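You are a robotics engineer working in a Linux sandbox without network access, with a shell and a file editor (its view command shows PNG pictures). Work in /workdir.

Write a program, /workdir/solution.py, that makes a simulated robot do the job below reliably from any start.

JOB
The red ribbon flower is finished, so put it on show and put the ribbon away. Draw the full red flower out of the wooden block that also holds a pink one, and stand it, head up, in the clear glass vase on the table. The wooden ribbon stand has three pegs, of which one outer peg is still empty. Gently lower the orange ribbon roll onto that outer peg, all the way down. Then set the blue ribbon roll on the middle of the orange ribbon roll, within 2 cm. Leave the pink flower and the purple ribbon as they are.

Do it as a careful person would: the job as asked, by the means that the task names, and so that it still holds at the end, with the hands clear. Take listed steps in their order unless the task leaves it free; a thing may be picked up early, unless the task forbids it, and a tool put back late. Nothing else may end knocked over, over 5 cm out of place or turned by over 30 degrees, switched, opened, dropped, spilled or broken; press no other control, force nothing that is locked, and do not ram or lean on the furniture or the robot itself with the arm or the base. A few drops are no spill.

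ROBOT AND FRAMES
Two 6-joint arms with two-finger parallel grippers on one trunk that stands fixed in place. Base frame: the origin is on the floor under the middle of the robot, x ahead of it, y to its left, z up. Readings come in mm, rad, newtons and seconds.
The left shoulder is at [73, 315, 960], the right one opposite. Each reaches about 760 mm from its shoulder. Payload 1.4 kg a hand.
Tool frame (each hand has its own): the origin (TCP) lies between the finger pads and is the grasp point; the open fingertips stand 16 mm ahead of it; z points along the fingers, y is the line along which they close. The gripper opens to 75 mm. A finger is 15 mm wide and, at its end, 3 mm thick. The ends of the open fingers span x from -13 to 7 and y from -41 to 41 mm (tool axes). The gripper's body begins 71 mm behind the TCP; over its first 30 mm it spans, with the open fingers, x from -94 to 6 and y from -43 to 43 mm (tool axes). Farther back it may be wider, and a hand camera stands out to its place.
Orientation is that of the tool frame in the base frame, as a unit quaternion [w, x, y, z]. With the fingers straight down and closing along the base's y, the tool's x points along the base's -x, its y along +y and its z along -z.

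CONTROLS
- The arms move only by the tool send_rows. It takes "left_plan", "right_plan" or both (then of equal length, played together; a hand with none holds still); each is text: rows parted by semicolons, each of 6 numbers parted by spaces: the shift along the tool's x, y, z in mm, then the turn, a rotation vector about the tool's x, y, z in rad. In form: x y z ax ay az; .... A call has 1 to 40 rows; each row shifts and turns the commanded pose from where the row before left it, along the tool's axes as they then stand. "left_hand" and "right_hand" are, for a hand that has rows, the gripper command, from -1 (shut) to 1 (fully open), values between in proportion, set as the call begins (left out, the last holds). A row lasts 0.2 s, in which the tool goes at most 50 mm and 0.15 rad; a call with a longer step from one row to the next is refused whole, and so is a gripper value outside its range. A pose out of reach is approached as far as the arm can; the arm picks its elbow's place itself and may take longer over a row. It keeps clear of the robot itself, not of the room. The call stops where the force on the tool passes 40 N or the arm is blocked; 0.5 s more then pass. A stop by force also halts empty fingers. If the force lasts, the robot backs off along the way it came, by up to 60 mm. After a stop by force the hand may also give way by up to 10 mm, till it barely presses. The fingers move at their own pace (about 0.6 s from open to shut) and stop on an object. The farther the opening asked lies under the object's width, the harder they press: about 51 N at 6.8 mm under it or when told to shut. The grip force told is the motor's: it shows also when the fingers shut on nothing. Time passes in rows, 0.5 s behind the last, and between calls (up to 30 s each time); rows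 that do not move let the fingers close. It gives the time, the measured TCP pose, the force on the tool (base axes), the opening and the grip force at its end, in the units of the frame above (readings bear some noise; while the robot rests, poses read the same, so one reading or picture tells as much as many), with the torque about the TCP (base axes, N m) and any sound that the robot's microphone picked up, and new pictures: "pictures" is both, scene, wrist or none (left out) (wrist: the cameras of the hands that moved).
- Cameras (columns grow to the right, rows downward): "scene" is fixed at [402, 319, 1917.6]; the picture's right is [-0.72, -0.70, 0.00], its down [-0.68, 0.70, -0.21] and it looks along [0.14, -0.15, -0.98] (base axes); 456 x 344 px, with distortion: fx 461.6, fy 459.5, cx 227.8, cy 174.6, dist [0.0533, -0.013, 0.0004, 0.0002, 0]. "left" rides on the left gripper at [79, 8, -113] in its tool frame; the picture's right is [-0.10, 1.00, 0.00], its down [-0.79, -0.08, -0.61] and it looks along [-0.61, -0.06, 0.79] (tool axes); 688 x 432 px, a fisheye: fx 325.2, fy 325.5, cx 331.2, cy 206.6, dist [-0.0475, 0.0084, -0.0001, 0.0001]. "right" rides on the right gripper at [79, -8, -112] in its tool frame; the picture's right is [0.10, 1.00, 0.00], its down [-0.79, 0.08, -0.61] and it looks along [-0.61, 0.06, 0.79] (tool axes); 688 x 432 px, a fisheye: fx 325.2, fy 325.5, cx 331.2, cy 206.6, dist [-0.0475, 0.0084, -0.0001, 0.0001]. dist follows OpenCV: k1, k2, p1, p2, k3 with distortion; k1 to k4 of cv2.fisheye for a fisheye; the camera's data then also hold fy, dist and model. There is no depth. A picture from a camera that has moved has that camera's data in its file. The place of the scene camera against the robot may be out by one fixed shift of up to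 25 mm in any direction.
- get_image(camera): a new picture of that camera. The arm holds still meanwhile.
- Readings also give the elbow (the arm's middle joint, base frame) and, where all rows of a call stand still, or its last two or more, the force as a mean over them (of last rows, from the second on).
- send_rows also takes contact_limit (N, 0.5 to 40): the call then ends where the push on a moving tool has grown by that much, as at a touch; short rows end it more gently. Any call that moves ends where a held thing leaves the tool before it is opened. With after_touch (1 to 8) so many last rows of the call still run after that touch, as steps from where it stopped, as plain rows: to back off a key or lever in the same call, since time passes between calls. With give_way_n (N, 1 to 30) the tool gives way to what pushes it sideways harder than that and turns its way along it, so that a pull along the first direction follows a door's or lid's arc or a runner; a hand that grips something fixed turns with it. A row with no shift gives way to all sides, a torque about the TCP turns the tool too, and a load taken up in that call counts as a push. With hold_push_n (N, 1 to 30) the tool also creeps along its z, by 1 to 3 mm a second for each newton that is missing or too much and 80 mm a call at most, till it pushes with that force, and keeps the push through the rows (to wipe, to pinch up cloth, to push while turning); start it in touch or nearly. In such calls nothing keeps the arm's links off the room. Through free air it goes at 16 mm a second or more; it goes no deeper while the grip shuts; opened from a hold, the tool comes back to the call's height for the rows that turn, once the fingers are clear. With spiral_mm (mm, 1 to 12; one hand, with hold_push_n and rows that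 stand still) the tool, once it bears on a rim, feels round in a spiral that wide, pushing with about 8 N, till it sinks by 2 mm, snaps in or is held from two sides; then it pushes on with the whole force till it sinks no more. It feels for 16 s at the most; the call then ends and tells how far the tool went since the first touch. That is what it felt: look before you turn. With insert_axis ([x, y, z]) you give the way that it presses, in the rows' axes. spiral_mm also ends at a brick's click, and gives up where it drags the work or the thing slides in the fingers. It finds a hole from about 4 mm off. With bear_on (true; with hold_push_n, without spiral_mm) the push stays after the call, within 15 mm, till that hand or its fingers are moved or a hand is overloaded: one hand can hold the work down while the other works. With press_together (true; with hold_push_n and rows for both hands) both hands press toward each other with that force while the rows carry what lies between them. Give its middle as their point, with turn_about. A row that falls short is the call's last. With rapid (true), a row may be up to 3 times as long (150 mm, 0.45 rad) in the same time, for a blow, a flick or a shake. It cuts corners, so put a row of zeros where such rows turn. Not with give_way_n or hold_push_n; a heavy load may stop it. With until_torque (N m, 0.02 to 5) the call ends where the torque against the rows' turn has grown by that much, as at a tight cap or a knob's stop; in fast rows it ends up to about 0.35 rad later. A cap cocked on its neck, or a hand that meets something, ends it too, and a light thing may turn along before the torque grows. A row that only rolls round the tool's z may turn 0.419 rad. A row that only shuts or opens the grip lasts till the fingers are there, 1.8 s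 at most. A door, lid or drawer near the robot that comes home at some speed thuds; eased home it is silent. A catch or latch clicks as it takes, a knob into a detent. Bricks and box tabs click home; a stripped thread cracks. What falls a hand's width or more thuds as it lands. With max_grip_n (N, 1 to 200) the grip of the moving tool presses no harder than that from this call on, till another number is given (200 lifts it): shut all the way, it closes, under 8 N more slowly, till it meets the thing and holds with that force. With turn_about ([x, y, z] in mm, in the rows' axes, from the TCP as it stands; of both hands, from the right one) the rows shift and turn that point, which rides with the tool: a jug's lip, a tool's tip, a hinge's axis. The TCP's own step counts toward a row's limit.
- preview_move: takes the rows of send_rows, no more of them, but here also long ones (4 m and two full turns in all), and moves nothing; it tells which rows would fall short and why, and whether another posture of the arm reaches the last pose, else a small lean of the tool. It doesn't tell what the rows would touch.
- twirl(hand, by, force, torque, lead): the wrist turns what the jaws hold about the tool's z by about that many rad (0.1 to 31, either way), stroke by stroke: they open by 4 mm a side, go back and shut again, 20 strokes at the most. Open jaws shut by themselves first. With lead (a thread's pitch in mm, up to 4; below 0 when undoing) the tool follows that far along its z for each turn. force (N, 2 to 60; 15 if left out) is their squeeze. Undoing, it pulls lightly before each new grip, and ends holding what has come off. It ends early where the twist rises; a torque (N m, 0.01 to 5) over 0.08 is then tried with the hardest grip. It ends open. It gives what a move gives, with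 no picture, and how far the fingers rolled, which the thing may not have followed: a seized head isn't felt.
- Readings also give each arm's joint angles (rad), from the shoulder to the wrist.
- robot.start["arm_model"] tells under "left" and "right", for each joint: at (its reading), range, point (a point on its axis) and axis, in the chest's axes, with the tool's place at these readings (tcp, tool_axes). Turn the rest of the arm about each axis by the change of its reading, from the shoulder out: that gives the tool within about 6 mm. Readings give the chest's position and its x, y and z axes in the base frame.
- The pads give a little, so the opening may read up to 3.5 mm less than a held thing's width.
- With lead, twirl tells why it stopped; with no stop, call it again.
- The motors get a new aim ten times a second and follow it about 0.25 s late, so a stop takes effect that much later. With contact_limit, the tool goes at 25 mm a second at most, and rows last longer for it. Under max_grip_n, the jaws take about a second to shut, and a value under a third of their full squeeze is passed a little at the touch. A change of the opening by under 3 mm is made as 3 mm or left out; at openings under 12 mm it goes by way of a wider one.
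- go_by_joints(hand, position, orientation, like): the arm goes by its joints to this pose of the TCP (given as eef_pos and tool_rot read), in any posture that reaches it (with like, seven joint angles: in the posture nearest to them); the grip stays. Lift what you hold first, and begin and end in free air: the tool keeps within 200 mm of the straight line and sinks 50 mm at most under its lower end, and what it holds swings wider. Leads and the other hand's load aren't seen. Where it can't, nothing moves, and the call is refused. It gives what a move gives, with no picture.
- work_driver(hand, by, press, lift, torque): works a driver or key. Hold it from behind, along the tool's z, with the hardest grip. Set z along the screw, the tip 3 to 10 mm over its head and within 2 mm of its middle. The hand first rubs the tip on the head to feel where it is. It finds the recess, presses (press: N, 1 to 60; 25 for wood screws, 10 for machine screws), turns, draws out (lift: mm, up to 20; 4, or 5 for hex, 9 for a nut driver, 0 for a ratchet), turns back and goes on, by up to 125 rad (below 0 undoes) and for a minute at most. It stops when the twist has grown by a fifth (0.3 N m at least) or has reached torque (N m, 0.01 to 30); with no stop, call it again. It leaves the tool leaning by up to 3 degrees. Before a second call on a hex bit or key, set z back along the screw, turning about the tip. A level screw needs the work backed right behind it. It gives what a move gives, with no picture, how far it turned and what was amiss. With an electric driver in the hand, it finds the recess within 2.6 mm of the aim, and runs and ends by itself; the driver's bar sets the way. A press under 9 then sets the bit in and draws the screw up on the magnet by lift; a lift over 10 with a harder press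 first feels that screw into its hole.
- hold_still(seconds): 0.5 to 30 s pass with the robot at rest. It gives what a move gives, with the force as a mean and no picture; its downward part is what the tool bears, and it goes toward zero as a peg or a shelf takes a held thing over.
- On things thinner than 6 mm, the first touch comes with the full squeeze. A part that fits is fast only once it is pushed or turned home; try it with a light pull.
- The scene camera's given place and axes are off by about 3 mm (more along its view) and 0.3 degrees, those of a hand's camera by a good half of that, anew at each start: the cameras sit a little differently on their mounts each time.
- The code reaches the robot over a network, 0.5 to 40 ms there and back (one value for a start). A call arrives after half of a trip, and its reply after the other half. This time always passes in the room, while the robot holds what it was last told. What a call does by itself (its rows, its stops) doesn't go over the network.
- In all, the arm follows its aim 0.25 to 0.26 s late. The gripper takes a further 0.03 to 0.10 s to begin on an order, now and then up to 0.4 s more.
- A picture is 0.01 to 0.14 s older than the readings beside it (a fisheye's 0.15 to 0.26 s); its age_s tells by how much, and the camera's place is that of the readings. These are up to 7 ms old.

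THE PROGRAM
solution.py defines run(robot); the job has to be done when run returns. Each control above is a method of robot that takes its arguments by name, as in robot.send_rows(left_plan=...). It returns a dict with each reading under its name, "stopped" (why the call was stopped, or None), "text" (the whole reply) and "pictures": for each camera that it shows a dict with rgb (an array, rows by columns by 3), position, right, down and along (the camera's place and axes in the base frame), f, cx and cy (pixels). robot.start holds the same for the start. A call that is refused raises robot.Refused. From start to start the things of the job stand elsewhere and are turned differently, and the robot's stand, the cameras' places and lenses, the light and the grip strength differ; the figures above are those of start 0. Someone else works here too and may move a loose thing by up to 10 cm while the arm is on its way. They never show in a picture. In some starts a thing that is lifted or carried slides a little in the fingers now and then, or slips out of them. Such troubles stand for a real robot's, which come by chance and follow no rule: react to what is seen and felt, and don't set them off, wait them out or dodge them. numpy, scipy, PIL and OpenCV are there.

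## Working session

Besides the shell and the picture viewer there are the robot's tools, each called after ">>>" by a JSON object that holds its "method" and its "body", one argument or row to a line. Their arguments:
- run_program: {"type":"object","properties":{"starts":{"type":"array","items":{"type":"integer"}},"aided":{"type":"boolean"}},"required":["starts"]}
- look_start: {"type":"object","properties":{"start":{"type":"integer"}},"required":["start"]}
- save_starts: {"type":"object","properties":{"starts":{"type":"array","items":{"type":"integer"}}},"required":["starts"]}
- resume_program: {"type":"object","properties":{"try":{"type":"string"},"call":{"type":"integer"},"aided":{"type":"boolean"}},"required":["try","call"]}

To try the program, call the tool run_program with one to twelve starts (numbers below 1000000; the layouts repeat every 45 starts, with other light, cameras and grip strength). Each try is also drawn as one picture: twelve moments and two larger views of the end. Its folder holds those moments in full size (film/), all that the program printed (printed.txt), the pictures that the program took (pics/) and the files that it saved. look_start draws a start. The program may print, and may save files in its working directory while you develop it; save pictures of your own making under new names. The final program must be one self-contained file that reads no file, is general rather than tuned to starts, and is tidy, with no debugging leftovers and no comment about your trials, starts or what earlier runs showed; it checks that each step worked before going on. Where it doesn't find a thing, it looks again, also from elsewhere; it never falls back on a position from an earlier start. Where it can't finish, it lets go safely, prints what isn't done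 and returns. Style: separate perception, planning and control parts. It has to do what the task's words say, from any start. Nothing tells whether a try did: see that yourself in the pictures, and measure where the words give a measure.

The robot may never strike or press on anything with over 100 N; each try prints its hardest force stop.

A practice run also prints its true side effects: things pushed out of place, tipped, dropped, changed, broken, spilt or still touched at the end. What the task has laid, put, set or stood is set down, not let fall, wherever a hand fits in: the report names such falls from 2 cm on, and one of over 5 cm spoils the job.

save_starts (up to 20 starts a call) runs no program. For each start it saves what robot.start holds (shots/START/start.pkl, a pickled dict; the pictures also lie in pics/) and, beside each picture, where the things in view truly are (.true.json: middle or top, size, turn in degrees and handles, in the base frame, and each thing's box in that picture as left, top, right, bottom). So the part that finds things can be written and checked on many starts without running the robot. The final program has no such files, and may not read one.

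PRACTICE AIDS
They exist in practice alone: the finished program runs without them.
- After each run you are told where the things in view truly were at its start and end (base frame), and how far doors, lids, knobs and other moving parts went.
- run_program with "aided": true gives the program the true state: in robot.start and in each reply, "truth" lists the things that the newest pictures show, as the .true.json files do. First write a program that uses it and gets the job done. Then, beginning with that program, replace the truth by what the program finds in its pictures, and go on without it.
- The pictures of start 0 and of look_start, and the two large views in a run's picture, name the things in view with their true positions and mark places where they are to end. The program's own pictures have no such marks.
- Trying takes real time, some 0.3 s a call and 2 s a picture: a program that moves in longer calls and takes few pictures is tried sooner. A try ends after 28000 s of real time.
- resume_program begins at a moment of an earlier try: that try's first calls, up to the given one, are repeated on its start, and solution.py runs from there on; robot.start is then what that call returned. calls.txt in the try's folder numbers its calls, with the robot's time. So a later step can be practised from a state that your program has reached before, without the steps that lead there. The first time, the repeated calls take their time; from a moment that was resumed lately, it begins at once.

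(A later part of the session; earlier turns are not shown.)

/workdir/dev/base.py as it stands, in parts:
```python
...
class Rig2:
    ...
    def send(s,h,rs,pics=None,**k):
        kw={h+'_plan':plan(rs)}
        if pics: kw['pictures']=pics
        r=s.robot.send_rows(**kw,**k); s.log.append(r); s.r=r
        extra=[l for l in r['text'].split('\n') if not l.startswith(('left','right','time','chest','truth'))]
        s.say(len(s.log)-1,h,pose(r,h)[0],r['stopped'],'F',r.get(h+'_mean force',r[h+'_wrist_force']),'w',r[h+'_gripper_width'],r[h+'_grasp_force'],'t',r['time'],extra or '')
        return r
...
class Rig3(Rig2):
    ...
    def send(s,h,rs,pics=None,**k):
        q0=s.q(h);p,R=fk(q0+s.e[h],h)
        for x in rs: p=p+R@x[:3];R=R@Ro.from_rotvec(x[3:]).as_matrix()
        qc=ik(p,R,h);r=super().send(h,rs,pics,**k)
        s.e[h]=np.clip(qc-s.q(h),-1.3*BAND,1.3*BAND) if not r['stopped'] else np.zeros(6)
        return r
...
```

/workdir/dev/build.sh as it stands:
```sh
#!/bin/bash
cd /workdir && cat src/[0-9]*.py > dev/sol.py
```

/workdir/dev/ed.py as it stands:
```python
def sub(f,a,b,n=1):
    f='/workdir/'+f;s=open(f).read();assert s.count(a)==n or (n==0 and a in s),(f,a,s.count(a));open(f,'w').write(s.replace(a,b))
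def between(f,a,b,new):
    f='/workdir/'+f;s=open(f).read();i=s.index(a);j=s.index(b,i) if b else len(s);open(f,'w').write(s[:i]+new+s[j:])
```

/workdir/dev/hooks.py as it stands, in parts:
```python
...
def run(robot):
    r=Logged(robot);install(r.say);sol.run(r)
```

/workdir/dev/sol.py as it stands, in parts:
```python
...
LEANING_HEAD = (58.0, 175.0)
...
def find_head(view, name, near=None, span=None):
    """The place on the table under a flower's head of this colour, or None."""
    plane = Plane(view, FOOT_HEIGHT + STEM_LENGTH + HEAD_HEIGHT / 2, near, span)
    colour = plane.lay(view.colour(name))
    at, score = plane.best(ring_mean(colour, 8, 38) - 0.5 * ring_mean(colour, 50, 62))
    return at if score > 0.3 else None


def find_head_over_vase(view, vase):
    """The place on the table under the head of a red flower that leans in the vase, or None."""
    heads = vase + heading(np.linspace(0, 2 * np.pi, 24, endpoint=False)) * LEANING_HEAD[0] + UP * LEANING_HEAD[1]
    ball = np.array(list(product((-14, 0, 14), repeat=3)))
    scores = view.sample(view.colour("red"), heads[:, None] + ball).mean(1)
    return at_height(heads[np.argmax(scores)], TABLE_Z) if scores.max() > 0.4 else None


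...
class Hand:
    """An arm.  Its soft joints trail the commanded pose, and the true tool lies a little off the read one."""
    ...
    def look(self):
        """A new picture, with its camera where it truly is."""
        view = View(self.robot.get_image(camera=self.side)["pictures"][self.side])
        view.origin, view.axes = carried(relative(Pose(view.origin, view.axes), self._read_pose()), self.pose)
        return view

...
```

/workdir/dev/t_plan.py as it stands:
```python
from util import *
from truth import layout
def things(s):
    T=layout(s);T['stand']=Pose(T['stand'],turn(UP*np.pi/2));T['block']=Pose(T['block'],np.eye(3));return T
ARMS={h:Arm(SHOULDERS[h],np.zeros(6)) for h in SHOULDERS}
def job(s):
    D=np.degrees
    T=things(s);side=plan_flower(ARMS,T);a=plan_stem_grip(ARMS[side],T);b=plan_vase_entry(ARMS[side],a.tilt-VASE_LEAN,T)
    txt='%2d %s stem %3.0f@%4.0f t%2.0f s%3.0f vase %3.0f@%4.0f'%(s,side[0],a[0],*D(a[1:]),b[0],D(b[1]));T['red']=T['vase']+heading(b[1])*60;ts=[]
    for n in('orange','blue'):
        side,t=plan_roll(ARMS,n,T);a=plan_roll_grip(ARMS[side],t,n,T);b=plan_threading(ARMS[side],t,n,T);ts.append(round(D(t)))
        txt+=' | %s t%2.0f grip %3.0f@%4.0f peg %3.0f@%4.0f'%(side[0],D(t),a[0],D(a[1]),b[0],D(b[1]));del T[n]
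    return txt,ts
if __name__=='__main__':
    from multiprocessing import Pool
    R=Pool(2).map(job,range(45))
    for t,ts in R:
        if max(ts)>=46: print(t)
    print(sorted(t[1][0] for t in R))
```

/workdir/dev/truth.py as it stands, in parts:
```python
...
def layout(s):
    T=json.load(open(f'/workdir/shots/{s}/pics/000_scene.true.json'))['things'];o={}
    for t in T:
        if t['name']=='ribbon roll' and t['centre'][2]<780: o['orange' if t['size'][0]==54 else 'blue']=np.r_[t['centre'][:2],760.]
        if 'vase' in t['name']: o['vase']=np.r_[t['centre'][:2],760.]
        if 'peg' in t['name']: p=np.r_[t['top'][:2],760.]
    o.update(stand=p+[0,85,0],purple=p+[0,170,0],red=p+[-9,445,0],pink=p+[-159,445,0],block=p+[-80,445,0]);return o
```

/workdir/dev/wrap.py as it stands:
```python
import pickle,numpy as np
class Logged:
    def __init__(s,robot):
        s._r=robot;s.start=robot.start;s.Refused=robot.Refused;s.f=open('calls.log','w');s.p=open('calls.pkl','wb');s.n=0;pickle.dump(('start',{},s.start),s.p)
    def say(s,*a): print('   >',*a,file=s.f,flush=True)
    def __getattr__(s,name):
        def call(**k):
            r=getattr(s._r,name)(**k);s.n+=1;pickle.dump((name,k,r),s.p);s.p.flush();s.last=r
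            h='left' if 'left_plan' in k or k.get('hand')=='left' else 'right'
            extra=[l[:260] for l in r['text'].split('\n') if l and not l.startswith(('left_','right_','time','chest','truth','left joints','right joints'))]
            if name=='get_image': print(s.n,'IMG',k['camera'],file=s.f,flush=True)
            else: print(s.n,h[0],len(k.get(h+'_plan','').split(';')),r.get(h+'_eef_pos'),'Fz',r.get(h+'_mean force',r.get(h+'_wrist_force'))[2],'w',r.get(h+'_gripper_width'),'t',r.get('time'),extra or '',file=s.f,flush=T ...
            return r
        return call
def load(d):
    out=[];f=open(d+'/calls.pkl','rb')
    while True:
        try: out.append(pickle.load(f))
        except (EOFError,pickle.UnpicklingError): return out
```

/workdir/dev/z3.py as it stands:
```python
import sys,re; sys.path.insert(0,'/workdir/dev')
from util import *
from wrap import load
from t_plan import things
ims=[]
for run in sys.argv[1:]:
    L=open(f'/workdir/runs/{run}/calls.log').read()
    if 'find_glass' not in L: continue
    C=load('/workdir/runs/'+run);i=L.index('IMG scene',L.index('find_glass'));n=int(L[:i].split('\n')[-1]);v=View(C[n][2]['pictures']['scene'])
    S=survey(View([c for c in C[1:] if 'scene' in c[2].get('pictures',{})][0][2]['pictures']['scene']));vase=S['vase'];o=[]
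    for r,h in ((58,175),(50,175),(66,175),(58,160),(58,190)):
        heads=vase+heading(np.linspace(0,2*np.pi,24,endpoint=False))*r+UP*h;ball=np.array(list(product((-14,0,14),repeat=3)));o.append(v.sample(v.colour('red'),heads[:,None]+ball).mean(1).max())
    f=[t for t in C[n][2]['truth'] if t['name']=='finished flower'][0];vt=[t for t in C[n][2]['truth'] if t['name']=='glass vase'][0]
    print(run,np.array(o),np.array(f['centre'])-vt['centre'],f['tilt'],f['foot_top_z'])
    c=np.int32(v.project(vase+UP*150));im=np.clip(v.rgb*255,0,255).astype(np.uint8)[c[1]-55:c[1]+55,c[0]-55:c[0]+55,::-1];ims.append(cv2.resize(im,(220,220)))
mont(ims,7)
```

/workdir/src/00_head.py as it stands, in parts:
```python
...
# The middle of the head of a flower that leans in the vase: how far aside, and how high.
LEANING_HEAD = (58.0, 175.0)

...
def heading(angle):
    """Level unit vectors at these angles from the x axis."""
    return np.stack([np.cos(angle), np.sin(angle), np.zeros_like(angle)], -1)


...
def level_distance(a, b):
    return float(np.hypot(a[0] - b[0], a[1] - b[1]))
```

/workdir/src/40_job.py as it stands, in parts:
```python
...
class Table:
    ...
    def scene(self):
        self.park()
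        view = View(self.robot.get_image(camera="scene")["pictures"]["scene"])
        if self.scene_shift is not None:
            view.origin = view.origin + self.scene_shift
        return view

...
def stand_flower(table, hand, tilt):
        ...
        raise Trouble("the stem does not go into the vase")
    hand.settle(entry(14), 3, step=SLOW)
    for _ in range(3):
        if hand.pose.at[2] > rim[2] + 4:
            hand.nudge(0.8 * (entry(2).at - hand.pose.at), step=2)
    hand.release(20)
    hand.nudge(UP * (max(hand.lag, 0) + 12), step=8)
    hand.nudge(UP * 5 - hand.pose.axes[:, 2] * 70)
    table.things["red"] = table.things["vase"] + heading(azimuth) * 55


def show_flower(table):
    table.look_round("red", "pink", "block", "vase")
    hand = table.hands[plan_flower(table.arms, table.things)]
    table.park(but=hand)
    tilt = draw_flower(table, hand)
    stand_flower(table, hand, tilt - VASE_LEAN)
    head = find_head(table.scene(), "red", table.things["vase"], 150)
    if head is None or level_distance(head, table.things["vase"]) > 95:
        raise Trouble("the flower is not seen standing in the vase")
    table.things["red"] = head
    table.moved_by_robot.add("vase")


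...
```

View /workdir/view/a.png

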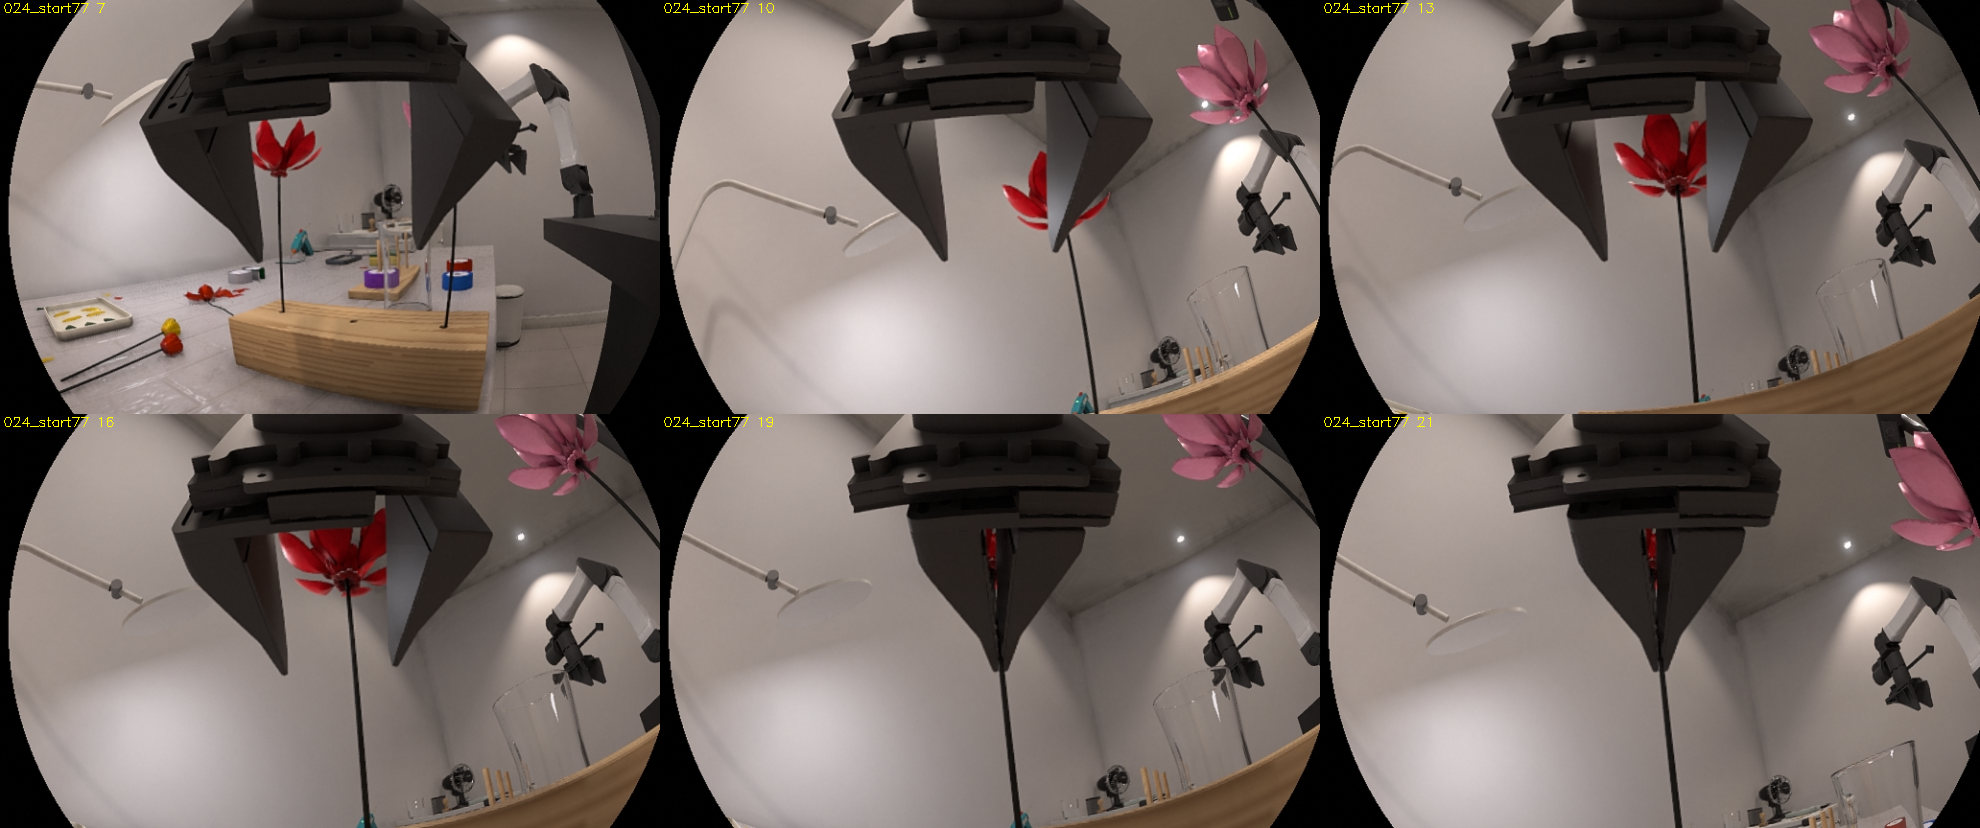

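```bash
cd /workdir && sed -i "s/if 'find_glass' not in L: continue/if 'find_glass' not in L or 'IMG scene' not in L[L.index('find_glass'):]: continue/" dev/z3.py; python3 dev/z3.py $(ls runs | grep -E '^02[34]')
```

```text
023_start63 [0.7  0.59 0.83 0.61 0.76] [16. -1. 33.] 27 [766.0, 950.0]
023_start65 [0.78 0.68 0.86 0.72 0.85] [15. -7. 33.] 27 [766.0, 950.0]
023_start69 [0.86 0.71 0.94 0.77 0.95] [11. 10. 33.] 27 [765.0, 951.0]
023_start70 [0.75 0.64 0.79 0.72 0.75] [16.  0. 33.] 27 [765.0, 951.0]
023_start71 [0.9  0.79 0.82 0.95 0.75] [ 13. -10.  33.] 27 [765.0, 951.0]
024_start72 [0.65 0.59 0.72 0.59 0.73] [15.  4. 33.] 27 [765.0, 951.0]
024_start74 [0.64 0.59 0.65 0.55 0.69] [16.  6. 33.] 27 [765.0, 951.0]
024_start75 [0.62 0.71 0.78 0.62 0.61] [15. -6. 33.] 27 [765.0, 951.0]
024_start76 [0.59 0.59 0.65 0.54 0.62] [16.  1. 33.] 27 [765.0, 951.0]
024_start77 [0.77 0.69 0.78 0.74 0.76] [12. 10. 33.] 27 [765.0, 952.0]
024_start78 [0.74 0.67 0.86 0.63 0.75] [12. 12. 33.] 27 [765.0, 951.0]
024_start79 [0.73 0.63 0.72 0.66 0.78] [16.  5. 33.] 27 [765.0, 951.0]
024_start81 [0.79 0.82 0.7  0.79 0.81] [15. -6. 33.] 27 [766.0, 950.0]
024_start82 [0.91 0.77 0.92 0.88 0.97] [11. 12. 33.] 27 [765.0, 951.0]
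024_start83 [0.77 0.58 0.89 0.62 0.85] [14.  9. 33.] 27 [765.0, 950.0]
```

```bash
cd /workdir && cat dev/wrap.py; cat dev/truth.py | head -30; sed -i 's/LEANING_HEAD = (58.0, 175.0)/LEANING_HEAD = (64.0, 180.0)/' src/00_head.py; grep -n -i -E "slid|slip|left the|leaves" runs/02*/calls.log runs/02*/calls.txt | grep -v -E "slide_down|TROUBLE" | head
```

```text
import pickle,numpy as np
class Logged:
    def __init__(s,robot):
        s._r=robot;s.start=robot.start;s.Refused=robot.Refused;s.f=open('calls.log','w');s.p=open('calls.pkl','wb');s.n=0;pickle.dump(('start',{},s.start),s.p)
    def say(s,*a): print('   >',*a,file=s.f,flush=True)
    def __getattr__(s,name):
        def call(**k):
            r=getattr(s._r,name)(**k);s.n+=1;pickle.dump((name,k,r),s.p);s.p.flush();s.last=r
            h='left' if 'left_plan' in k or k.get('hand')=='left' else 'right'
            extra=[l[:260] for l in r['text'].split('\n') if l and not l.startswith(('left_','right_','time','chest','truth','left joints','right joints'))]
            if name=='get_image': print(s.n,'IMG',k['camera'],file=s.f,flush=True)
            else: print(s.n,h[0],len(k.get(h+'_plan','').split(';')),r.get(h+'_eef_pos'),'Fz',r.get(h+'_mean force',r.get(h+'_wrist_force'))[2],'w',r.get(h+'_gripper_width'),'t',r.get('time'),extra or '',file=s.f,flush=True)
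            return r
        return call
def load(d):
    out=[];f=open(d+'/calls.pkl','rb')
    while True:
        try: out.append(pickle.load(f))
        except (EOFError,pickle.UnpicklingError): return out
import json,numpy as np
def layout(s):
    T=json.load(open(f'/workdir/shots/{s}/pics/000_scene.true.json'))['things'];o={}
    for t in T:
        if t['name']=='ribbon roll' and t['centre'][2]<780: o['orange' if t['size'][0]==54 else 'blue']=np.r_[t['centre'][:2],760.]
        if 'vase' in t['name']: o['vase']=np.r_[t['centre'][:2],760.]
        if 'peg' in t['name']: p=np.r_[t['top'][:2],760.]
    o.update(stand=p+[0,85,0],purple=p+[0,170,0],red=p+[-9,445,0],pink=p+[-159,445,0],block=p+[-80,445,0]);return o
```

```bash
cd /workdir && cat > dev/faults.py <<'EOF'
"""dev only: opens the fingers for a moment in the middle of a move, as a stand-in for a slip"""
import json,os,numpy as np
def layout_of(start):
    from truth import layout
    v=[t for t in start.get('truth',[]) if 'vase' in t['name']]
    if not v: return None
    P=np.array([t['centre'][:2] for t in start['truth'] if 'centre' in t])
    return min(range(45),key=lambda s:sum(np.linalg.norm(P-layout(s)[n][:2],axis=1).min() for n in('vase','orange','blue','red')))
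def install(sol,r):
    F=json.load(open('/workdir/dev/faults.json')).get(str(layout_of(r.start)),[])
    if not F: return
    r.say('FAULTS',F);send=sol.Hand._send;count={}
    def _send(s,poses,still,**o):
        name={True:'red',False:None}[0.3<s.width<4 and s.opening==0] or ('orange' if 50<s.width<54.8 and s.opening==0 else 'blue' if 54.8<=s.width<60 and s.opening==0 else None)
        if name and len(poses)>1:
            count[name]=count.get(name,0)+1
            for f in F:
                if f[0]==name and f[1]==count[name]:
                    F.remove(f);k=max(1,int(len(poses)*f[2]));r.say('FAULT',f)
                    send(s,poses[:k],0,**o)
                    op=30 if name=='red' else 75
                    send(s,[],f[3] if len(f)>3 else 4,**{s.side+'_hand':2*op/75-1});send(s,[],4,**{s.side+'_hand':-1})
                    if f[2]<1: s.reply['stopped']='held thing left the tool';return False
                    return True
        return send(s,poses,still,**o)
    sol.Hand._send=_send
EOF
sed -i 's/    r=Logged(robot);install(r.say);sol.run(r)/    r=Logged(robot);install(r.say);import faults;faults.install(sol,r);sol.run(r)/' dev/hooks.py
cat > dev/e3.py <<'EOF'
import sys; sys.path.insert(0,'/workdir/dev')
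from ed import *
J='src/40_job.py'
sub(J,'''    head = find_head(table.scene(), "red", table.things["vase"], 150)
    if head is None or level_distance(head, table.things["vase"]) > 95:
''','''    head = find_head_over_vase(table.scene(), table.things["vase"])
    if head is None:
''')
sub(J,'''    table.things["red"] = table.things["vase"] + heading(azimuth) * 55
''','''    table.things["red"] = table.things["vase"] + heading(azimuth) * LEANING_HEAD[0]
    print(find_head_over_vase(hand.look(), table.things["vase"]))
''')
EOF
python3 dev/e3.py; dev/build.sh
echo '{"0":[["red",1,1],["orange",1,1],["blue",2,0.5]],"3":[["red",2,0.5],["orange",2,0.5],["blue",3,0.5]],"10":[["red",3,0.6],["orange",2,0.9],["blue",1,0.6]]}' > dev/faults.json
```

```text
(no output)
```

>>> {"method": "run_program", "body": {
  "starts": [73,77,0,3,10],
  "aided": true
}}

```text
start 73: the program ran to its end; ended at 219 s after 136 calls; force stops 0; side effects: none; picture: runs/027_start73/film.png
truly, at the start (base frame, mm): finished flower middle [621.0, 230.0, 868.0], turned -90.0 degrees; glass vase middle [615.0, 76.0, 825.0], turned 62.0 degrees; ribbon roll middle [478.0, -293.0, 772.0], turned 26.0 degrees; third ribbon stand peg top [630.0, -215.0, 776.0], turned -90.0 degrees; ribbon roll middle [466.0, -171.0, 772.0], turned -155.0 degrees; ribbon end middle [466.0, -271.0, 773.0], its own corners [[499.0, -274.0, 760.0], [443.0, -293.0, 760.0], [443.0, -293.0, 785.0], [499.0, -274.0, 785.0]], 16% lying open; glued petal middle [439.0, 233.0, 954.0], its own corners [[446.0, 241.0, 949.0], [431.0, 243.0, 963.0], [429.0, 226.0, 962.0], [445.0, 224.0, 949.0]], 84% lying open; ribbon end middle [453.0, -196.0, 773.0], its own corners [[440.0, -183.0, 760.0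], [470.0, -204.0, 760.0], [470.0, -204.0, 785.0], [440.0, -183.0, 785.0]], 17% lying open; glued petal middle [455.0, 256.0, 954.0], its own corners [[465.0, 253.0, 949.0], [458.0, 268.0, 962.0], [443.0, 261.0, 962.0], [450.0, 246.0, 949.0]], 84% lying open; glued petal middle [446.0, 230.0, 965.0], its own corners [[450.0, 238.0, 958.0], [443.0, 238.0, 977.0], [443.0, 222.0, 977.0], [450.0, 222.0, 958.0]], 44% lying open; finished flower middle [471.0, 230.0, 868.0], turned -90.0 degrees; glued petal middle [466.0, 250.0, 966.0], its own corners [[474.0, 247.0, 959.0], [473.0, 253.0, 979.0], [457.0, 253.0, 978.0], [458.0, 246.0, 958.0]], 42% lying open; glued petal middle [451.0, 206.0, 954.0], its own corners [[448.0, 216.0, 948.0], [439.0, 204.0, 963.0], [453.0, 194.0, 963.0], [462.0, 208.0, 950.0]], 82% lying open; glued petal middle [483.0, 253.0, 955.0], its own corners [[486.0, 242.0, 951.0], [495.0, 255.0, 965.0], [482.0, 265.0, 964.0], [473.0, 252.0, 950.0]], 78% lying open; glued petal middle [465.0, 211.0, 966.0], its own corners [[457.0, 214.0, 958.0], [456.0, 208.0, 978.0], [472.0, 207.0, 979.0], [474.0, 213.0, 959.0]], 38% lying open; glued petal middle [476.0, 204.0, 955.0], its own corners [[466.0, 207.0, 950.0], [471.0, 192.0, 964.0], [487.0, 198.0, 965.0], [482.0, 213.0, 951.0]], 81% lying open
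truly, at the end (base frame, mm): finished flower middle [634.0, 75.0, 858.0], turned -32.0 degrees; glass vase middle [618.0, 75.0, 825.0], turned 62.0 degrees; ribbon roll middle [630.0, -216.0, 788.0], turned 60.0 degrees; third ribbon stand peg top [629.0, -215.0, 776.0], turned -90.0 degrees; ribbon roll middle [630.0, -216.0, 814.0], turned -168.0 degrees; glued petal middle [454.0, 256.0, 954.0], its own corners [[465.0, 253.0, 949.0], [457.0, 268.0, 962.0], [442.0, 261.0, 962.0], [450.0, 246.0, 949.0]], 85% lying open; glued petal middle [438.0, 233.0, 954.0], its own corners [[446.0, 241.0, 949.0], [430.0, 243.0, 963.0], [428.0, 226.0, 962.0], [444.0, 224.0, 949.0]], 86% lying open; glued petal middle [465.0, 250.0, 966.0], its own corners [[474.0, 246.0, 959.0], [473.0, 253.0, 979.0], [457.0, 252.0, 978.0], [457.0, 246.0, 958.0]], 42% lying open; glued petal middle [446.0, 230.0, 965.0], its own corners [[449.0, 238.0, 958.0], [443.0, 238.0, 977.0], [442.0, 222.0, 977.0], [449.0, 222.0, 958.0]], 43% lying open; glued petal middle [483.0, 252.0, 955.0], its own corners [[486.0, 242.0, 951.0], [495.0, 255.0, 965.0], [481.0, 264.0, 964.0], [473.0, 252.0, 950.0]], 78% lying open; glued petal middle [451.0, 206.0, 954.0], its own corners [[447.0, 216.0, 948.0], [439.0, 204.0, 963.0], [452.0, 194.0, 963.0], [462.0, 208.0, 950.0]], 83% lying open; glued petal middle [485.0, 230.0, 967.0], its own corners [[482.0, 222.0, 959.0], [488.0, 222.0, 979.0], [488.0, 238.0, 979.0], [482.0, 238.0, 959.0]], 37% lying open; glued petal middle [464.0, 211.0, 966.0], its own corners [[457.0, 214.0, 958.0], [455.0, 208.0, 978.0], [472.0, 207.0, 979.0], [473.0, 213.0, 959.0]], 38% lying open; finished flower middle [470.0, 230.0, 868.0], turned -90.0 degrees; glued petal middle [494.0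, 226.0, 956.0], its own corners [[487.0, 219.0, 950.0], [501.0, 217.0, 965.0], [503.0, 233.0, 966.0], [489.0, 235.0, 950.0]], 80% lying open; glued petal middle [476.0, 204.0, 955.0], its own corners [[466.0, 207.0, 950.0], [471.0, 192.0, 964.0], [486.0, 198.0, 965.0], [481.0, 213.0, 951.0]], 81% lying open
[684.3  62.3 760. ]

start 77: the program ran to its end; ended at 215 s after 142 calls; force stops 0; side effects: none; picture: runs/027_start77/film.png
truly, at the start (base frame, mm): finished flower middle [521.0, 330.0, 868.0], turned -90.0 degrees; glass vase middle [450.0, 166.0, 825.0], turned 52.0 degrees; ribbon roll middle [417.0, -149.0, 772.0], turned 101.0 degrees; third ribbon stand peg top [530.0, -115.0, 776.0], turned -90.0 degrees; ribbon roll middle [402.0, 0.0, 772.0], turned 6.0 degrees; finished flower middle [371.0, 330.0, 868.0], turned -90.0 degrees; glued petal middle [355.0, 356.0, 954.0], its own corners [[365.0, 353.0, 949.0], [358.0, 368.0, 962.0], [343.0, 361.0, 962.0], [350.0, 346.0, 949.0]], 84% lying open; glued petal middle [383.0, 353.0, 955.0], its own corners [[386.0, 342.0, 951.0], [395.0, 355.0, 965.0], [382.0, 365.0, 964.0], [373.0, 352.0, 950.0]], 78% lying open; glued petal middle [366.0, 350.0, 966.0], its own corners [[374.0, 347.0, 959.0], [373.0, 353.0, 979.0], [357.0, 353.0, 978.0], [358.0, 346.0, 958.0]], 42% lying open; glued petal middle [339.0, 333.0, 954.0], its own corners [[346.0, 341.0, 949.0], [331.0, 343.0, 963.0], [329.0, 326.0, 962.0], [345.0, 324.0, 949.0]], 84% lying open; glued petal middle [395.0, 326.0, 956.0], its own corners [[387.0, 319.0, 950.0], [402.0, 317.0, 965.0], [404.0, 333.0, 966.0], [390.0, 335.0, 950.0]], 79% lying open; glued petal middle [386.0, 330.0, 967.0], its own corners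 [[383.0, 322.0, 959.0], [389.0, 322.0, 979.0], [388.0, 338.0, 979.0], [383.0, 338.0, 959.0]], 37% lying open; glued petal middle [346.0, 330.0, 965.0], its own corners [[350.0, 338.0, 958.0], [343.0, 338.0, 977.0], [343.0, 322.0, 977.0], [350.0, 322.0, 958.0]], 44% lying open; glued petal middle [351.0, 306.0, 954.0], its own corners [[348.0, 316.0, 948.0], [339.0, 304.0, 963.0], [353.0, 294.0, 963.0], [362.0, 308.0, 950.0]], 82% lying open; glued petal middle [376.0, 304.0, 955.0], its own corners [[366.0, 307.0, 950.0], [371.0, 292.0, 964.0], [387.0, 298.0, 965.0], [382.0, 313.0, 951.0]], 81% lying open; flower stand middle [450.0, 330.0, 785.0], turned -90.0 degrees
truly, at the end (base frame, mm): finished flower middle [463.0, 175.0, 858.0], turned -20.0 degrees; glass vase middle [450.0, 167.0, 825.0], turned 52.0 degrees; ribbon roll middle [532.0, -116.0, 788.0], turned 104.0 degrees; third ribbon stand peg top [530.0, -115.0, 776.0], turned -90.0 degrees; ribbon roll middle [531.0, -115.0, 813.0], turned 10.0 degrees; glued petal middle [355.0, 356.0, 954.0], its own corners [[365.0, 353.0, 949.0], [358.0, 368.0, 962.0], [343.0, 361.0, 962.0], [350.0, 346.0, 949.0]], 85% lying open; glued petal middle [339.0, 333.0, 954.0], its own corners [[346.0, 341.0, 949.0], [331.0, 343.0, 963.0], [329.0, 326.0, 962.0], [345.0, 324.0, 949.0]], 84% lying open; glued petal middle [366.0, 350.0, 966.0], its own corners [[374.0, 347.0, 959.0], [373.0, 353.0, 979.0], [357.0, 353.0, 978.0], [358.0, 346.0, 958.0]], 42% lying open; glued petal middle [346.0, 330.0, 965.0], its own corners [[350.0, 338.0, 958.0], [343.0, 338.0, 977.0], [343.0, 322.0, 977.0], [350.0, 322.0, 958.0]], 44% lying open; glued petal middle [383.0, 353.0, 955.0], its own corners [[386.0, 342.0, 951.0],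 [395.0, 355.0, 965.0], [381.0, 365.0, 964.0], [373.0, 352.0, 950.0]], 78% lying open; glued petal middle [351.0, 306.0, 954.0], its own corners [[348.0, 316.0, 948.0], [339.0, 304.0, 963.0], [353.0, 294.0, 963.0], [362.0, 308.0, 950.0]], 82% lying open; glued petal middle [386.0, 330.0, 967.0], its own corners [[383.0, 322.0, 959.0], [389.0, 322.0, 979.0], [388.0, 338.0, 979.0], [383.0, 338.0, 959.0]], 37% lying open; glued petal middle [365.0, 311.0, 966.0], its own corners [[357.0, 314.0, 958.0], [356.0, 308.0, 978.0], [372.0, 307.0, 979.0], [374.0, 313.0, 959.0]], 39% lying open; glued petal middle [395.0, 326.0, 956.0], its own corners [[387.0, 319.0, 950.0], [402.0, 317.0, 965.0], [404.0, 333.0, 966.0], [390.0, 335.0, 950.0]], 80% lying open; finished flower middle [371.0, 330.0, 868.0], turned -90.0 degrees; glued petal middle [376.0, 304.0, 955.0], its own corners [[366.0, 307.0, 950.0], [371.0, 292.0, 964.0], [387.0, 298.0, 965.0], [382.0, 313.0, 951.0]], 81% lying open
[510.8 196.  760. ]

start 0: the program ran to its end; ended at 426 s after 230 calls; force stops 0; side effects: vase tipped; vase was pushed out of place; picture: runs/027_start0/film.png
truly, at the start (base frame, mm): finished flower middle [671.0, 480.0, 868.0], turned -90.0 degrees; glass vase middle [564.0, 234.0, 825.0], turned -84.0 degrees; ribbon roll middle [576.0, -68.0, 772.0], turned -24.0 degrees; third ribbon stand peg top [680.0, 35.0, 776.0], turned -90.0 degrees; ribbon roll middle [544.0, 133.0, 772.0], turned -34.0 degrees; glued petal middle [489.0, 483.0, 954.0], its own corners [[496.0, 491.0, 949.0], [481.0, 493.0, 963.0], [479.0, 476.0, 962.0], [495.0, 474.0, 949.0]], 84% lying open; glued petal middle [505.0, 506.0, 954.0], its own corners [[515.0, 503.0, 949.0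], [508.0, 518.0, 962.0], [493.0, 511.0, 962.0], [500.0, 496.0, 949.0]], 84% lying open; glued petal middle [496.0, 480.0, 965.0], its own corners [[500.0, 488.0, 958.0], [493.0, 488.0, 977.0], [493.0, 472.0, 977.0], [500.0, 472.0, 958.0]], 44% lying open; glued petal middle [516.0, 500.0, 966.0], its own corners [[524.0, 497.0, 959.0], [523.0, 503.0, 979.0], [507.0, 503.0, 978.0], [508.0, 496.0, 958.0]], 42% lying open; finished flower middle [521.0, 480.0, 868.0], turned -90.0 degrees; glued petal middle [501.0, 456.0, 954.0], its own corners [[498.0, 466.0, 948.0], [489.0, 454.0, 963.0], [503.0, 444.0, 963.0], [512.0, 458.0, 950.0]], 82% lying open; glued petal middle [533.0, 503.0, 955.0], its own corners [[536.0, 492.0, 951.0], [545.0, 505.0, 965.0], [532.0, 515.0, 964.0], [523.0, 502.0, 950.0]], 78% lying open; glued petal middle [515.0, 461.0, 966.0], its own corners [[507.0, 464.0, 958.0], [506.0, 458.0, 978.0], [522.0, 457.0, 979.0], [524.0, 463.0, 959.0]], 38% lying open; glued petal middle [536.0, 480.0, 967.0], its own corners [[533.0, 472.0, 959.0], [539.0, 472.0, 979.0], [538.0, 488.0, 979.0], [533.0, 488.0, 959.0]], 37% lying open; glued petal middle [526.0, 454.0, 955.0], its own corners [[516.0, 457.0, 950.0], [521.0, 442.0, 964.0], [537.0, 448.0, 965.0], [532.0, 463.0, 951.0]], 81% lying open; glued petal middle [545.0, 476.0, 956.0], its own corners [[537.0, 469.0, 950.0], [552.0, 467.0, 965.0], [554.0, 483.0, 966.0], [540.0, 485.0, 950.0]], 80% lying open
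truly, at the end (base frame, mm): finished flower middle [742.0, 559.0, 799.0], turned -38.0 degrees; glass vase middle [646.0, 321.0, 794.0], turned 89.0 degrees; ribbon roll middle [539.0, 361.0, 773.0], turned 59.0 degrees; third ribbon stand peg top [720.0, 20.0, 776.0], turned -81.0 degrees; ribbon roll middle [544.0, 133.0, 772.0], turned -34.0 degrees; glued petal middle [487.0, 483.0, 954.0], its own corners [[494.0, 491.0, 949.0], [479.0, 492.0, 962.0], [477.0, 476.0, 962.0], [493.0, 474.0, 949.0]], 83% lying open; glued petal middle [495.0, 480.0, 965.0], its own corners [[498.0, 488.0, 958.0], [491.0, 488.0, 977.0], [491.0, 472.0, 977.0], [498.0, 472.0, 958.0]], 42% lying open; glued petal middle [499.0, 456.0, 954.0], its own corners [[496.0, 466.0, 948.0], [487.0, 454.0, 963.0], [501.0, 444.0, 963.0], [510.0, 457.0, 950.0]], 79% lying open; glued petal middle [503.0, 506.0, 954.0], its own corners [[513.0, 503.0, 949.0], [506.0, 518.0, 962.0], [491.0, 511.0, 962.0], [498.0, 496.0, 949.0]], 84% lying open; glued petal middle [513.0, 461.0, 966.0], its own corners [[505.0, 464.0, 958.0], [504.0, 458.0, 978.0], [520.0, 457.0, 979.0], [522.0, 463.0, 959.0]], 40% lying open; glued petal middle [514.0, 499.0, 966.0], its own corners [[523.0, 496.0, 959.0], [521.0, 503.0, 979.0], [505.0, 502.0, 978.0], [506.0, 496.0, 958.0]], 41% lying open; glued petal middle [524.0, 454.0, 955.0], its own corners [[514.0, 457.0, 950.0], [519.0, 442.0, 964.0], [535.0, 448.0, 965.0], [530.0, 463.0, 951.0]], 81% lying open; glued petal middle [534.0, 480.0, 967.0], its own corners [[531.0, 472.0, 959.0], [537.0, 472.0, 979.0], [536.0, 488.0, 979.0], [531.0, 488.0, 959.0]], 35% lying open; glued petal middle [531.0, 502.0, 956.0], its own corners [[534.0, 492.0, 951.0], [543.0, 505.0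, 965.0], [530.0, 514.0, 964.0], [521.0, 502.0, 950.0]], 80% lying open; finished flower middle [519.0, 480.0, 868.0], turned -90.0 degrees; glued petal middle [543.0, 476.0, 956.0], its own corners [[535.0, 469.0, 950.0], [550.0, 466.0, 965.0], [552.0, 483.0, 966.0], [538.0, 485.0, 950.0]], 78% lying open
Trouble: the fingers lost the stem
Trouble: neither arm reaches both the flower and the vase
Trouble: neither arm reaches both the flower and the vase
Trouble: neither arm reaches both the flower and the vase
Not done: the red flower is not in the vase.
Trouble: the fingers missed the orange roll
Trouble: the orange roll is not seen well in the fingers
Trouble: the orange roll is not seen well in the fingers
Trouble: neither arm reaches both the orange roll and the peg
Not done: the orange and the blue roll are not on the peg.

start 3: the program ran to its end; ended at 393 s after 201 calls; force stops 0; side effects: bloom red was dropped, not set down; picture: runs/027_start3/film.png
truly, at the start (base frame, mm): finished flower middle [621.0, 230.0, 868.0], turned -90.0 degrees; glass vase middle [631.0, 123.0, 825.0], turned -15.0 degrees; ribbon roll middle [530.0, -298.0, 772.0], turned 159.0 degrees; third ribbon stand peg top [630.0, -215.0, 776.0], turned -90.0 degrees; ribbon roll middle [506.0, -80.0, 772.0], turned -158.0 degrees; glued petal middle [439.0, 233.0, 954.0], its own corners [[446.0, 241.0, 949.0], [431.0, 243.0, 963.0], [429.0, 226.0, 962.0], [445.0, 224.0, 949.0]], 84% lying open; ribbon end middle [522.0, -321.0, 773.0], its own corners [[502.0, -295.0, 760.0], [554.0, -323.0, 760.0], [554.0, -324.0, 785.0], [502.0, -295.0, 785.0]], 14% lying open; glued petal middle [455.0, 256.0, 954.0], its own corners [[465.0, 253.0, 949.0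], [458.0, 268.0, 962.0], [443.0, 261.0, 962.0], [450.0, 246.0, 949.0]], 84% lying open; glued petal middle [446.0, 230.0, 965.0], its own corners [[450.0, 238.0, 958.0], [443.0, 238.0, 977.0], [443.0, 222.0, 977.0], [450.0, 222.0, 958.0]], 44% lying open; finished flower middle [471.0, 230.0, 868.0], turned -90.0 degrees; glued petal middle [466.0, 250.0, 966.0], its own corners [[474.0, 247.0, 959.0], [473.0, 253.0, 979.0], [457.0, 253.0, 978.0], [458.0, 246.0, 958.0]], 42% lying open; glued petal middle [451.0, 206.0, 954.0], its own corners [[448.0, 216.0, 948.0], [439.0, 204.0, 963.0], [453.0, 194.0, 963.0], [462.0, 208.0, 950.0]], 82% lying open; glued petal middle [483.0, 253.0, 955.0], its own corners [[486.0, 242.0, 951.0], [495.0, 255.0, 965.0], [482.0, 265.0, 964.0], [473.0, 252.0, 950.0]], 78% lying open; glued petal middle [465.0, 211.0, 966.0], its own corners [[457.0, 214.0, 958.0], [456.0, 208.0, 978.0], [472.0, 207.0, 979.0], [474.0, 213.0, 959.0]], 38% lying open; glued petal middle [476.0, 204.0, 955.0], its own corners [[466.0, 207.0, 950.0], [471.0, 192.0, 964.0], [487.0, 198.0, 965.0], [482.0, 213.0, 951.0]], 81% lying open; glued petal middle [486.0, 230.0, 967.0], its own corners [[483.0, 222.0, 959.0], [489.0, 222.0, 979.0], [488.0, 238.0, 979.0], [483.0, 238.0, 959.0]], 37% lying open
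truly, at the end (base frame, mm): finished flower middle [544.0, 96.0, 771.0], turned -161.0 degrees; glass vase middle [631.0, 123.0, 825.0], turned -15.0 degrees; ribbon roll middle [632.0, -217.0, 788.0], turned 120.0 degrees; third ribbon stand peg top [632.0, -215.0, 776.0], turned -90.0 degrees; ribbon roll middle [506.0, -80.0, 772.0], turned -158.0 degrees; glued petal middle [455.0, 256.0, 954.0], its own corners [[465.0, 253.0, 949.0], [458.0, 268.0, 962.0], [443.0, 261.0, 962.0], [450.0, 246.0, 949.0]], 85% lying open; glued petal middle [439.0, 233.0, 954.0], its own corners [[446.0, 241.0, 949.0], [431.0, 243.0, 963.0], [429.0, 226.0, 962.0], [445.0, 224.0, 949.0]], 85% lying open; glued petal middle [466.0, 250.0, 966.0], its own corners [[474.0, 247.0, 959.0], [473.0, 253.0, 979.0], [457.0, 252.0, 978.0], [458.0, 246.0, 958.0]], 42% lying open; glued petal middle [446.0, 230.0, 965.0], its own corners [[450.0, 238.0, 958.0], [443.0, 238.0, 977.0], [443.0, 222.0, 977.0], [450.0, 222.0, 958.0]], 44% lying open; glued petal middle [483.0, 253.0, 955.0], its own corners [[486.0, 242.0, 951.0], [495.0, 255.0, 965.0], [482.0, 265.0, 964.0], [473.0, 252.0, 950.0]], 78% lying open; glued petal middle [451.0, 206.0, 954.0], its own corners [[448.0, 216.0, 948.0], [439.0, 204.0, 963.0], [453.0, 194.0, 963.0], [462.0, 208.0, 950.0]], 82% lying open; glued petal middle [486.0, 230.0, 967.0], its own corners [[483.0, 222.0, 959.0], [489.0, 222.0, 979.0], [488.0, 238.0, 979.0], [483.0, 238.0, 959.0]], 36% lying open; glued petal middle [465.0, 211.0, 966.0], its own corners [[457.0, 214.0, 958.0], [456.0, 208.0, 978.0], [472.0, 207.0, 979.0], [474.0, 213.0, 959.0]], 39% lying open; finished flower middle [471.0, 230.0, 868.0], turned -90.0 degrees; glued petal middle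 [495.0, 226.0, 956.0], its own corners [[487.0, 219.0, 950.0], [502.0, 217.0, 965.0], [504.0, 233.0, 966.0], [490.0, 235.0, 950.0]], 80% lying open; glued petal middle [476.0, 204.0, 955.0], its own corners [[466.0, 207.0, 950.0], [471.0, 192.0, 964.0], [487.0, 198.0, 965.0], [482.0, 213.0, 951.0]], 81% lying open
Trouble: the left arm was stopped on its way
Trouble: cannot find: red
Trouble: cannot find: red
Trouble: cannot find: red
Not done: the red flower is not in the vase.
Trouble: the right arm was stopped on its way
Trouble: the orange roll is not seen resting on the peg
Trouble: cannot find: orange
Trouble: cannot find: orange
Not done: the orange and the blue roll are not on the peg.

start 10: the program ran to its end; ended at 415 s after 224 calls; force stops 0; side effects: none; picture: runs/027_start10/film.png
truly, at the start (base frame, mm): finished flower middle [571.0, 480.0, 868.0], turned -90.0 degrees; glass vase middle [491.0, 365.0, 825.0], turned -8.0 degrees; ribbon roll middle [422.0, -107.0, 772.0], turned -124.0 degrees; third ribbon stand peg top [580.0, 35.0, 776.0], turned -90.0 degrees; ribbon roll middle [411.0, 110.0, 772.0], turned 133.0 degrees; glued petal middle [389.0, 483.0, 954.0], its own corners [[396.0, 491.0, 949.0], [381.0, 493.0, 963.0], [379.0, 476.0, 962.0], [395.0, 474.0, 949.0]], 84% lying open; glued petal middle [405.0, 506.0, 954.0], its own corners [[415.0, 503.0, 949.0], [408.0, 518.0, 962.0], [393.0, 511.0, 962.0], [400.0, 496.0, 949.0]], 84% lying open; glued petal middle [396.0, 480.0, 965.0], its own corners [[400.0, 488.0, 958.0], [393.0, 488.0, 977.0], [393.0, 472.0, 977.0], [400.0, 472.0, 958.0]], 44% lying open; finished flower middle [421.0, 480.0, 868.0], turned -90.0 degrees; ribbon end middle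 [443.0, -120.0, 773.0], its own corners [[413.0, -134.0, 760.0], [452.0, -90.0, 760.0], [452.0, -90.0, 785.0], [413.0, -134.0, 785.0]], 14% lying open; glued petal middle [416.0, 500.0, 966.0], its own corners [[424.0, 497.0, 959.0], [423.0, 503.0, 979.0], [407.0, 503.0, 978.0], [408.0, 496.0, 958.0]], 42% lying open; glued petal middle [401.0, 456.0, 954.0], its own corners [[398.0, 466.0, 948.0], [389.0, 454.0, 963.0], [403.0, 444.0, 963.0], [412.0, 458.0, 950.0]], 82% lying open; glued petal middle [433.0, 503.0, 955.0], its own corners [[436.0, 492.0, 951.0], [445.0, 505.0, 965.0], [432.0, 515.0, 964.0], [423.0, 502.0, 950.0]], 78% lying open; glued petal middle [415.0, 461.0, 966.0], its own corners [[407.0, 464.0, 958.0], [406.0, 458.0, 978.0], [422.0, 457.0, 979.0], [424.0, 463.0, 959.0]], 38% lying open; glued petal middle [436.0, 480.0, 967.0], its own corners [[433.0, 472.0, 959.0], [439.0, 472.0, 979.0], [438.0, 488.0, 979.0], [433.0, 488.0, 959.0]], 37% lying open; glued petal middle [426.0, 454.0, 955.0], its own corners [[416.0, 457.0, 950.0], [421.0, 442.0, 964.0], [437.0, 448.0, 965.0], [432.0, 463.0, 951.0]], 81% lying open
truly, at the end (base frame, mm): finished flower middle [633.0, 349.0, 773.0], turned -128.0 degrees; glass vase middle [491.0, 365.0, 825.0], turned -8.0 degrees; ribbon roll middle [581.0, 36.0, 788.0], turned -86.0 degrees; third ribbon stand peg top [580.0, 35.0, 776.0], turned -90.0 degrees; ribbon roll middle [579.0, 34.0, 813.0], turned 158.0 degrees; glued petal middle [388.0, 483.0, 954.0], its own corners [[396.0, 491.0, 949.0], [381.0, 493.0, 963.0], [378.0, 476.0, 962.0], [394.0, 474.0, 949.0]], 86% lying open; glued petal middle [396.0, 480.0, 965.0], its own corners [[400.0, 488.0, 958.0], [393.0, 488.0, 977.0], [392.0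, 472.0, 977.0], [399.0, 472.0, 958.0]], 43% lying open; glued petal middle [401.0, 456.0, 954.0], its own corners [[398.0, 466.0, 948.0], [389.0, 454.0, 963.0], [402.0, 444.0, 963.0], [412.0, 458.0, 950.0]], 83% lying open; glued petal middle [404.0, 506.0, 954.0], its own corners [[415.0, 503.0, 949.0], [408.0, 518.0, 962.0], [393.0, 511.0, 962.0], [400.0, 496.0, 949.0]], 85% lying open; glued petal middle [415.0, 500.0, 966.0], its own corners [[424.0, 497.0, 959.0], [423.0, 503.0, 979.0], [407.0, 502.0, 978.0], [408.0, 496.0, 958.0]], 41% lying open; glued petal middle [426.0, 454.0, 956.0], its own corners [[416.0, 457.0, 950.0], [421.0, 442.0, 964.0], [436.0, 448.0, 965.0], [432.0, 463.0, 951.0]], 81% lying open; glued petal middle [433.0, 502.0, 955.0], its own corners [[436.0, 492.0, 951.0], [445.0, 505.0, 965.0], [431.0, 514.0, 964.0], [423.0, 502.0, 950.0]], 78% lying open; glued petal middle [444.0, 476.0, 956.0], its own corners [[437.0, 469.0, 950.0], [452.0, 467.0, 965.0], [453.0, 483.0, 966.0], [439.0, 485.0, 950.0]], 78% lying open; finished flower middle [420.0, 480.0, 868.0], turned -90.0 degrees; flower stand middle [500.0, 480.0, 785.0], turned -90.0 degrees; glued petal middle [548.0, 395.0, 799.0], its own corners [[550.0, 386.0, 793.0], [534.0, 396.0, 796.0], [543.0, 407.0, 805.0], [559.0, 397.0, 802.0]], 82% lying open
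Trouble: the left arm was stopped on its way
Trouble: cannot find: red
Trouble: cannot find: red
Trouble: cannot find: red
Not done: the red flower is not in the vase.
Trouble: the right arm was stopped on its way
Trouble: the fingers missed the blue roll
```

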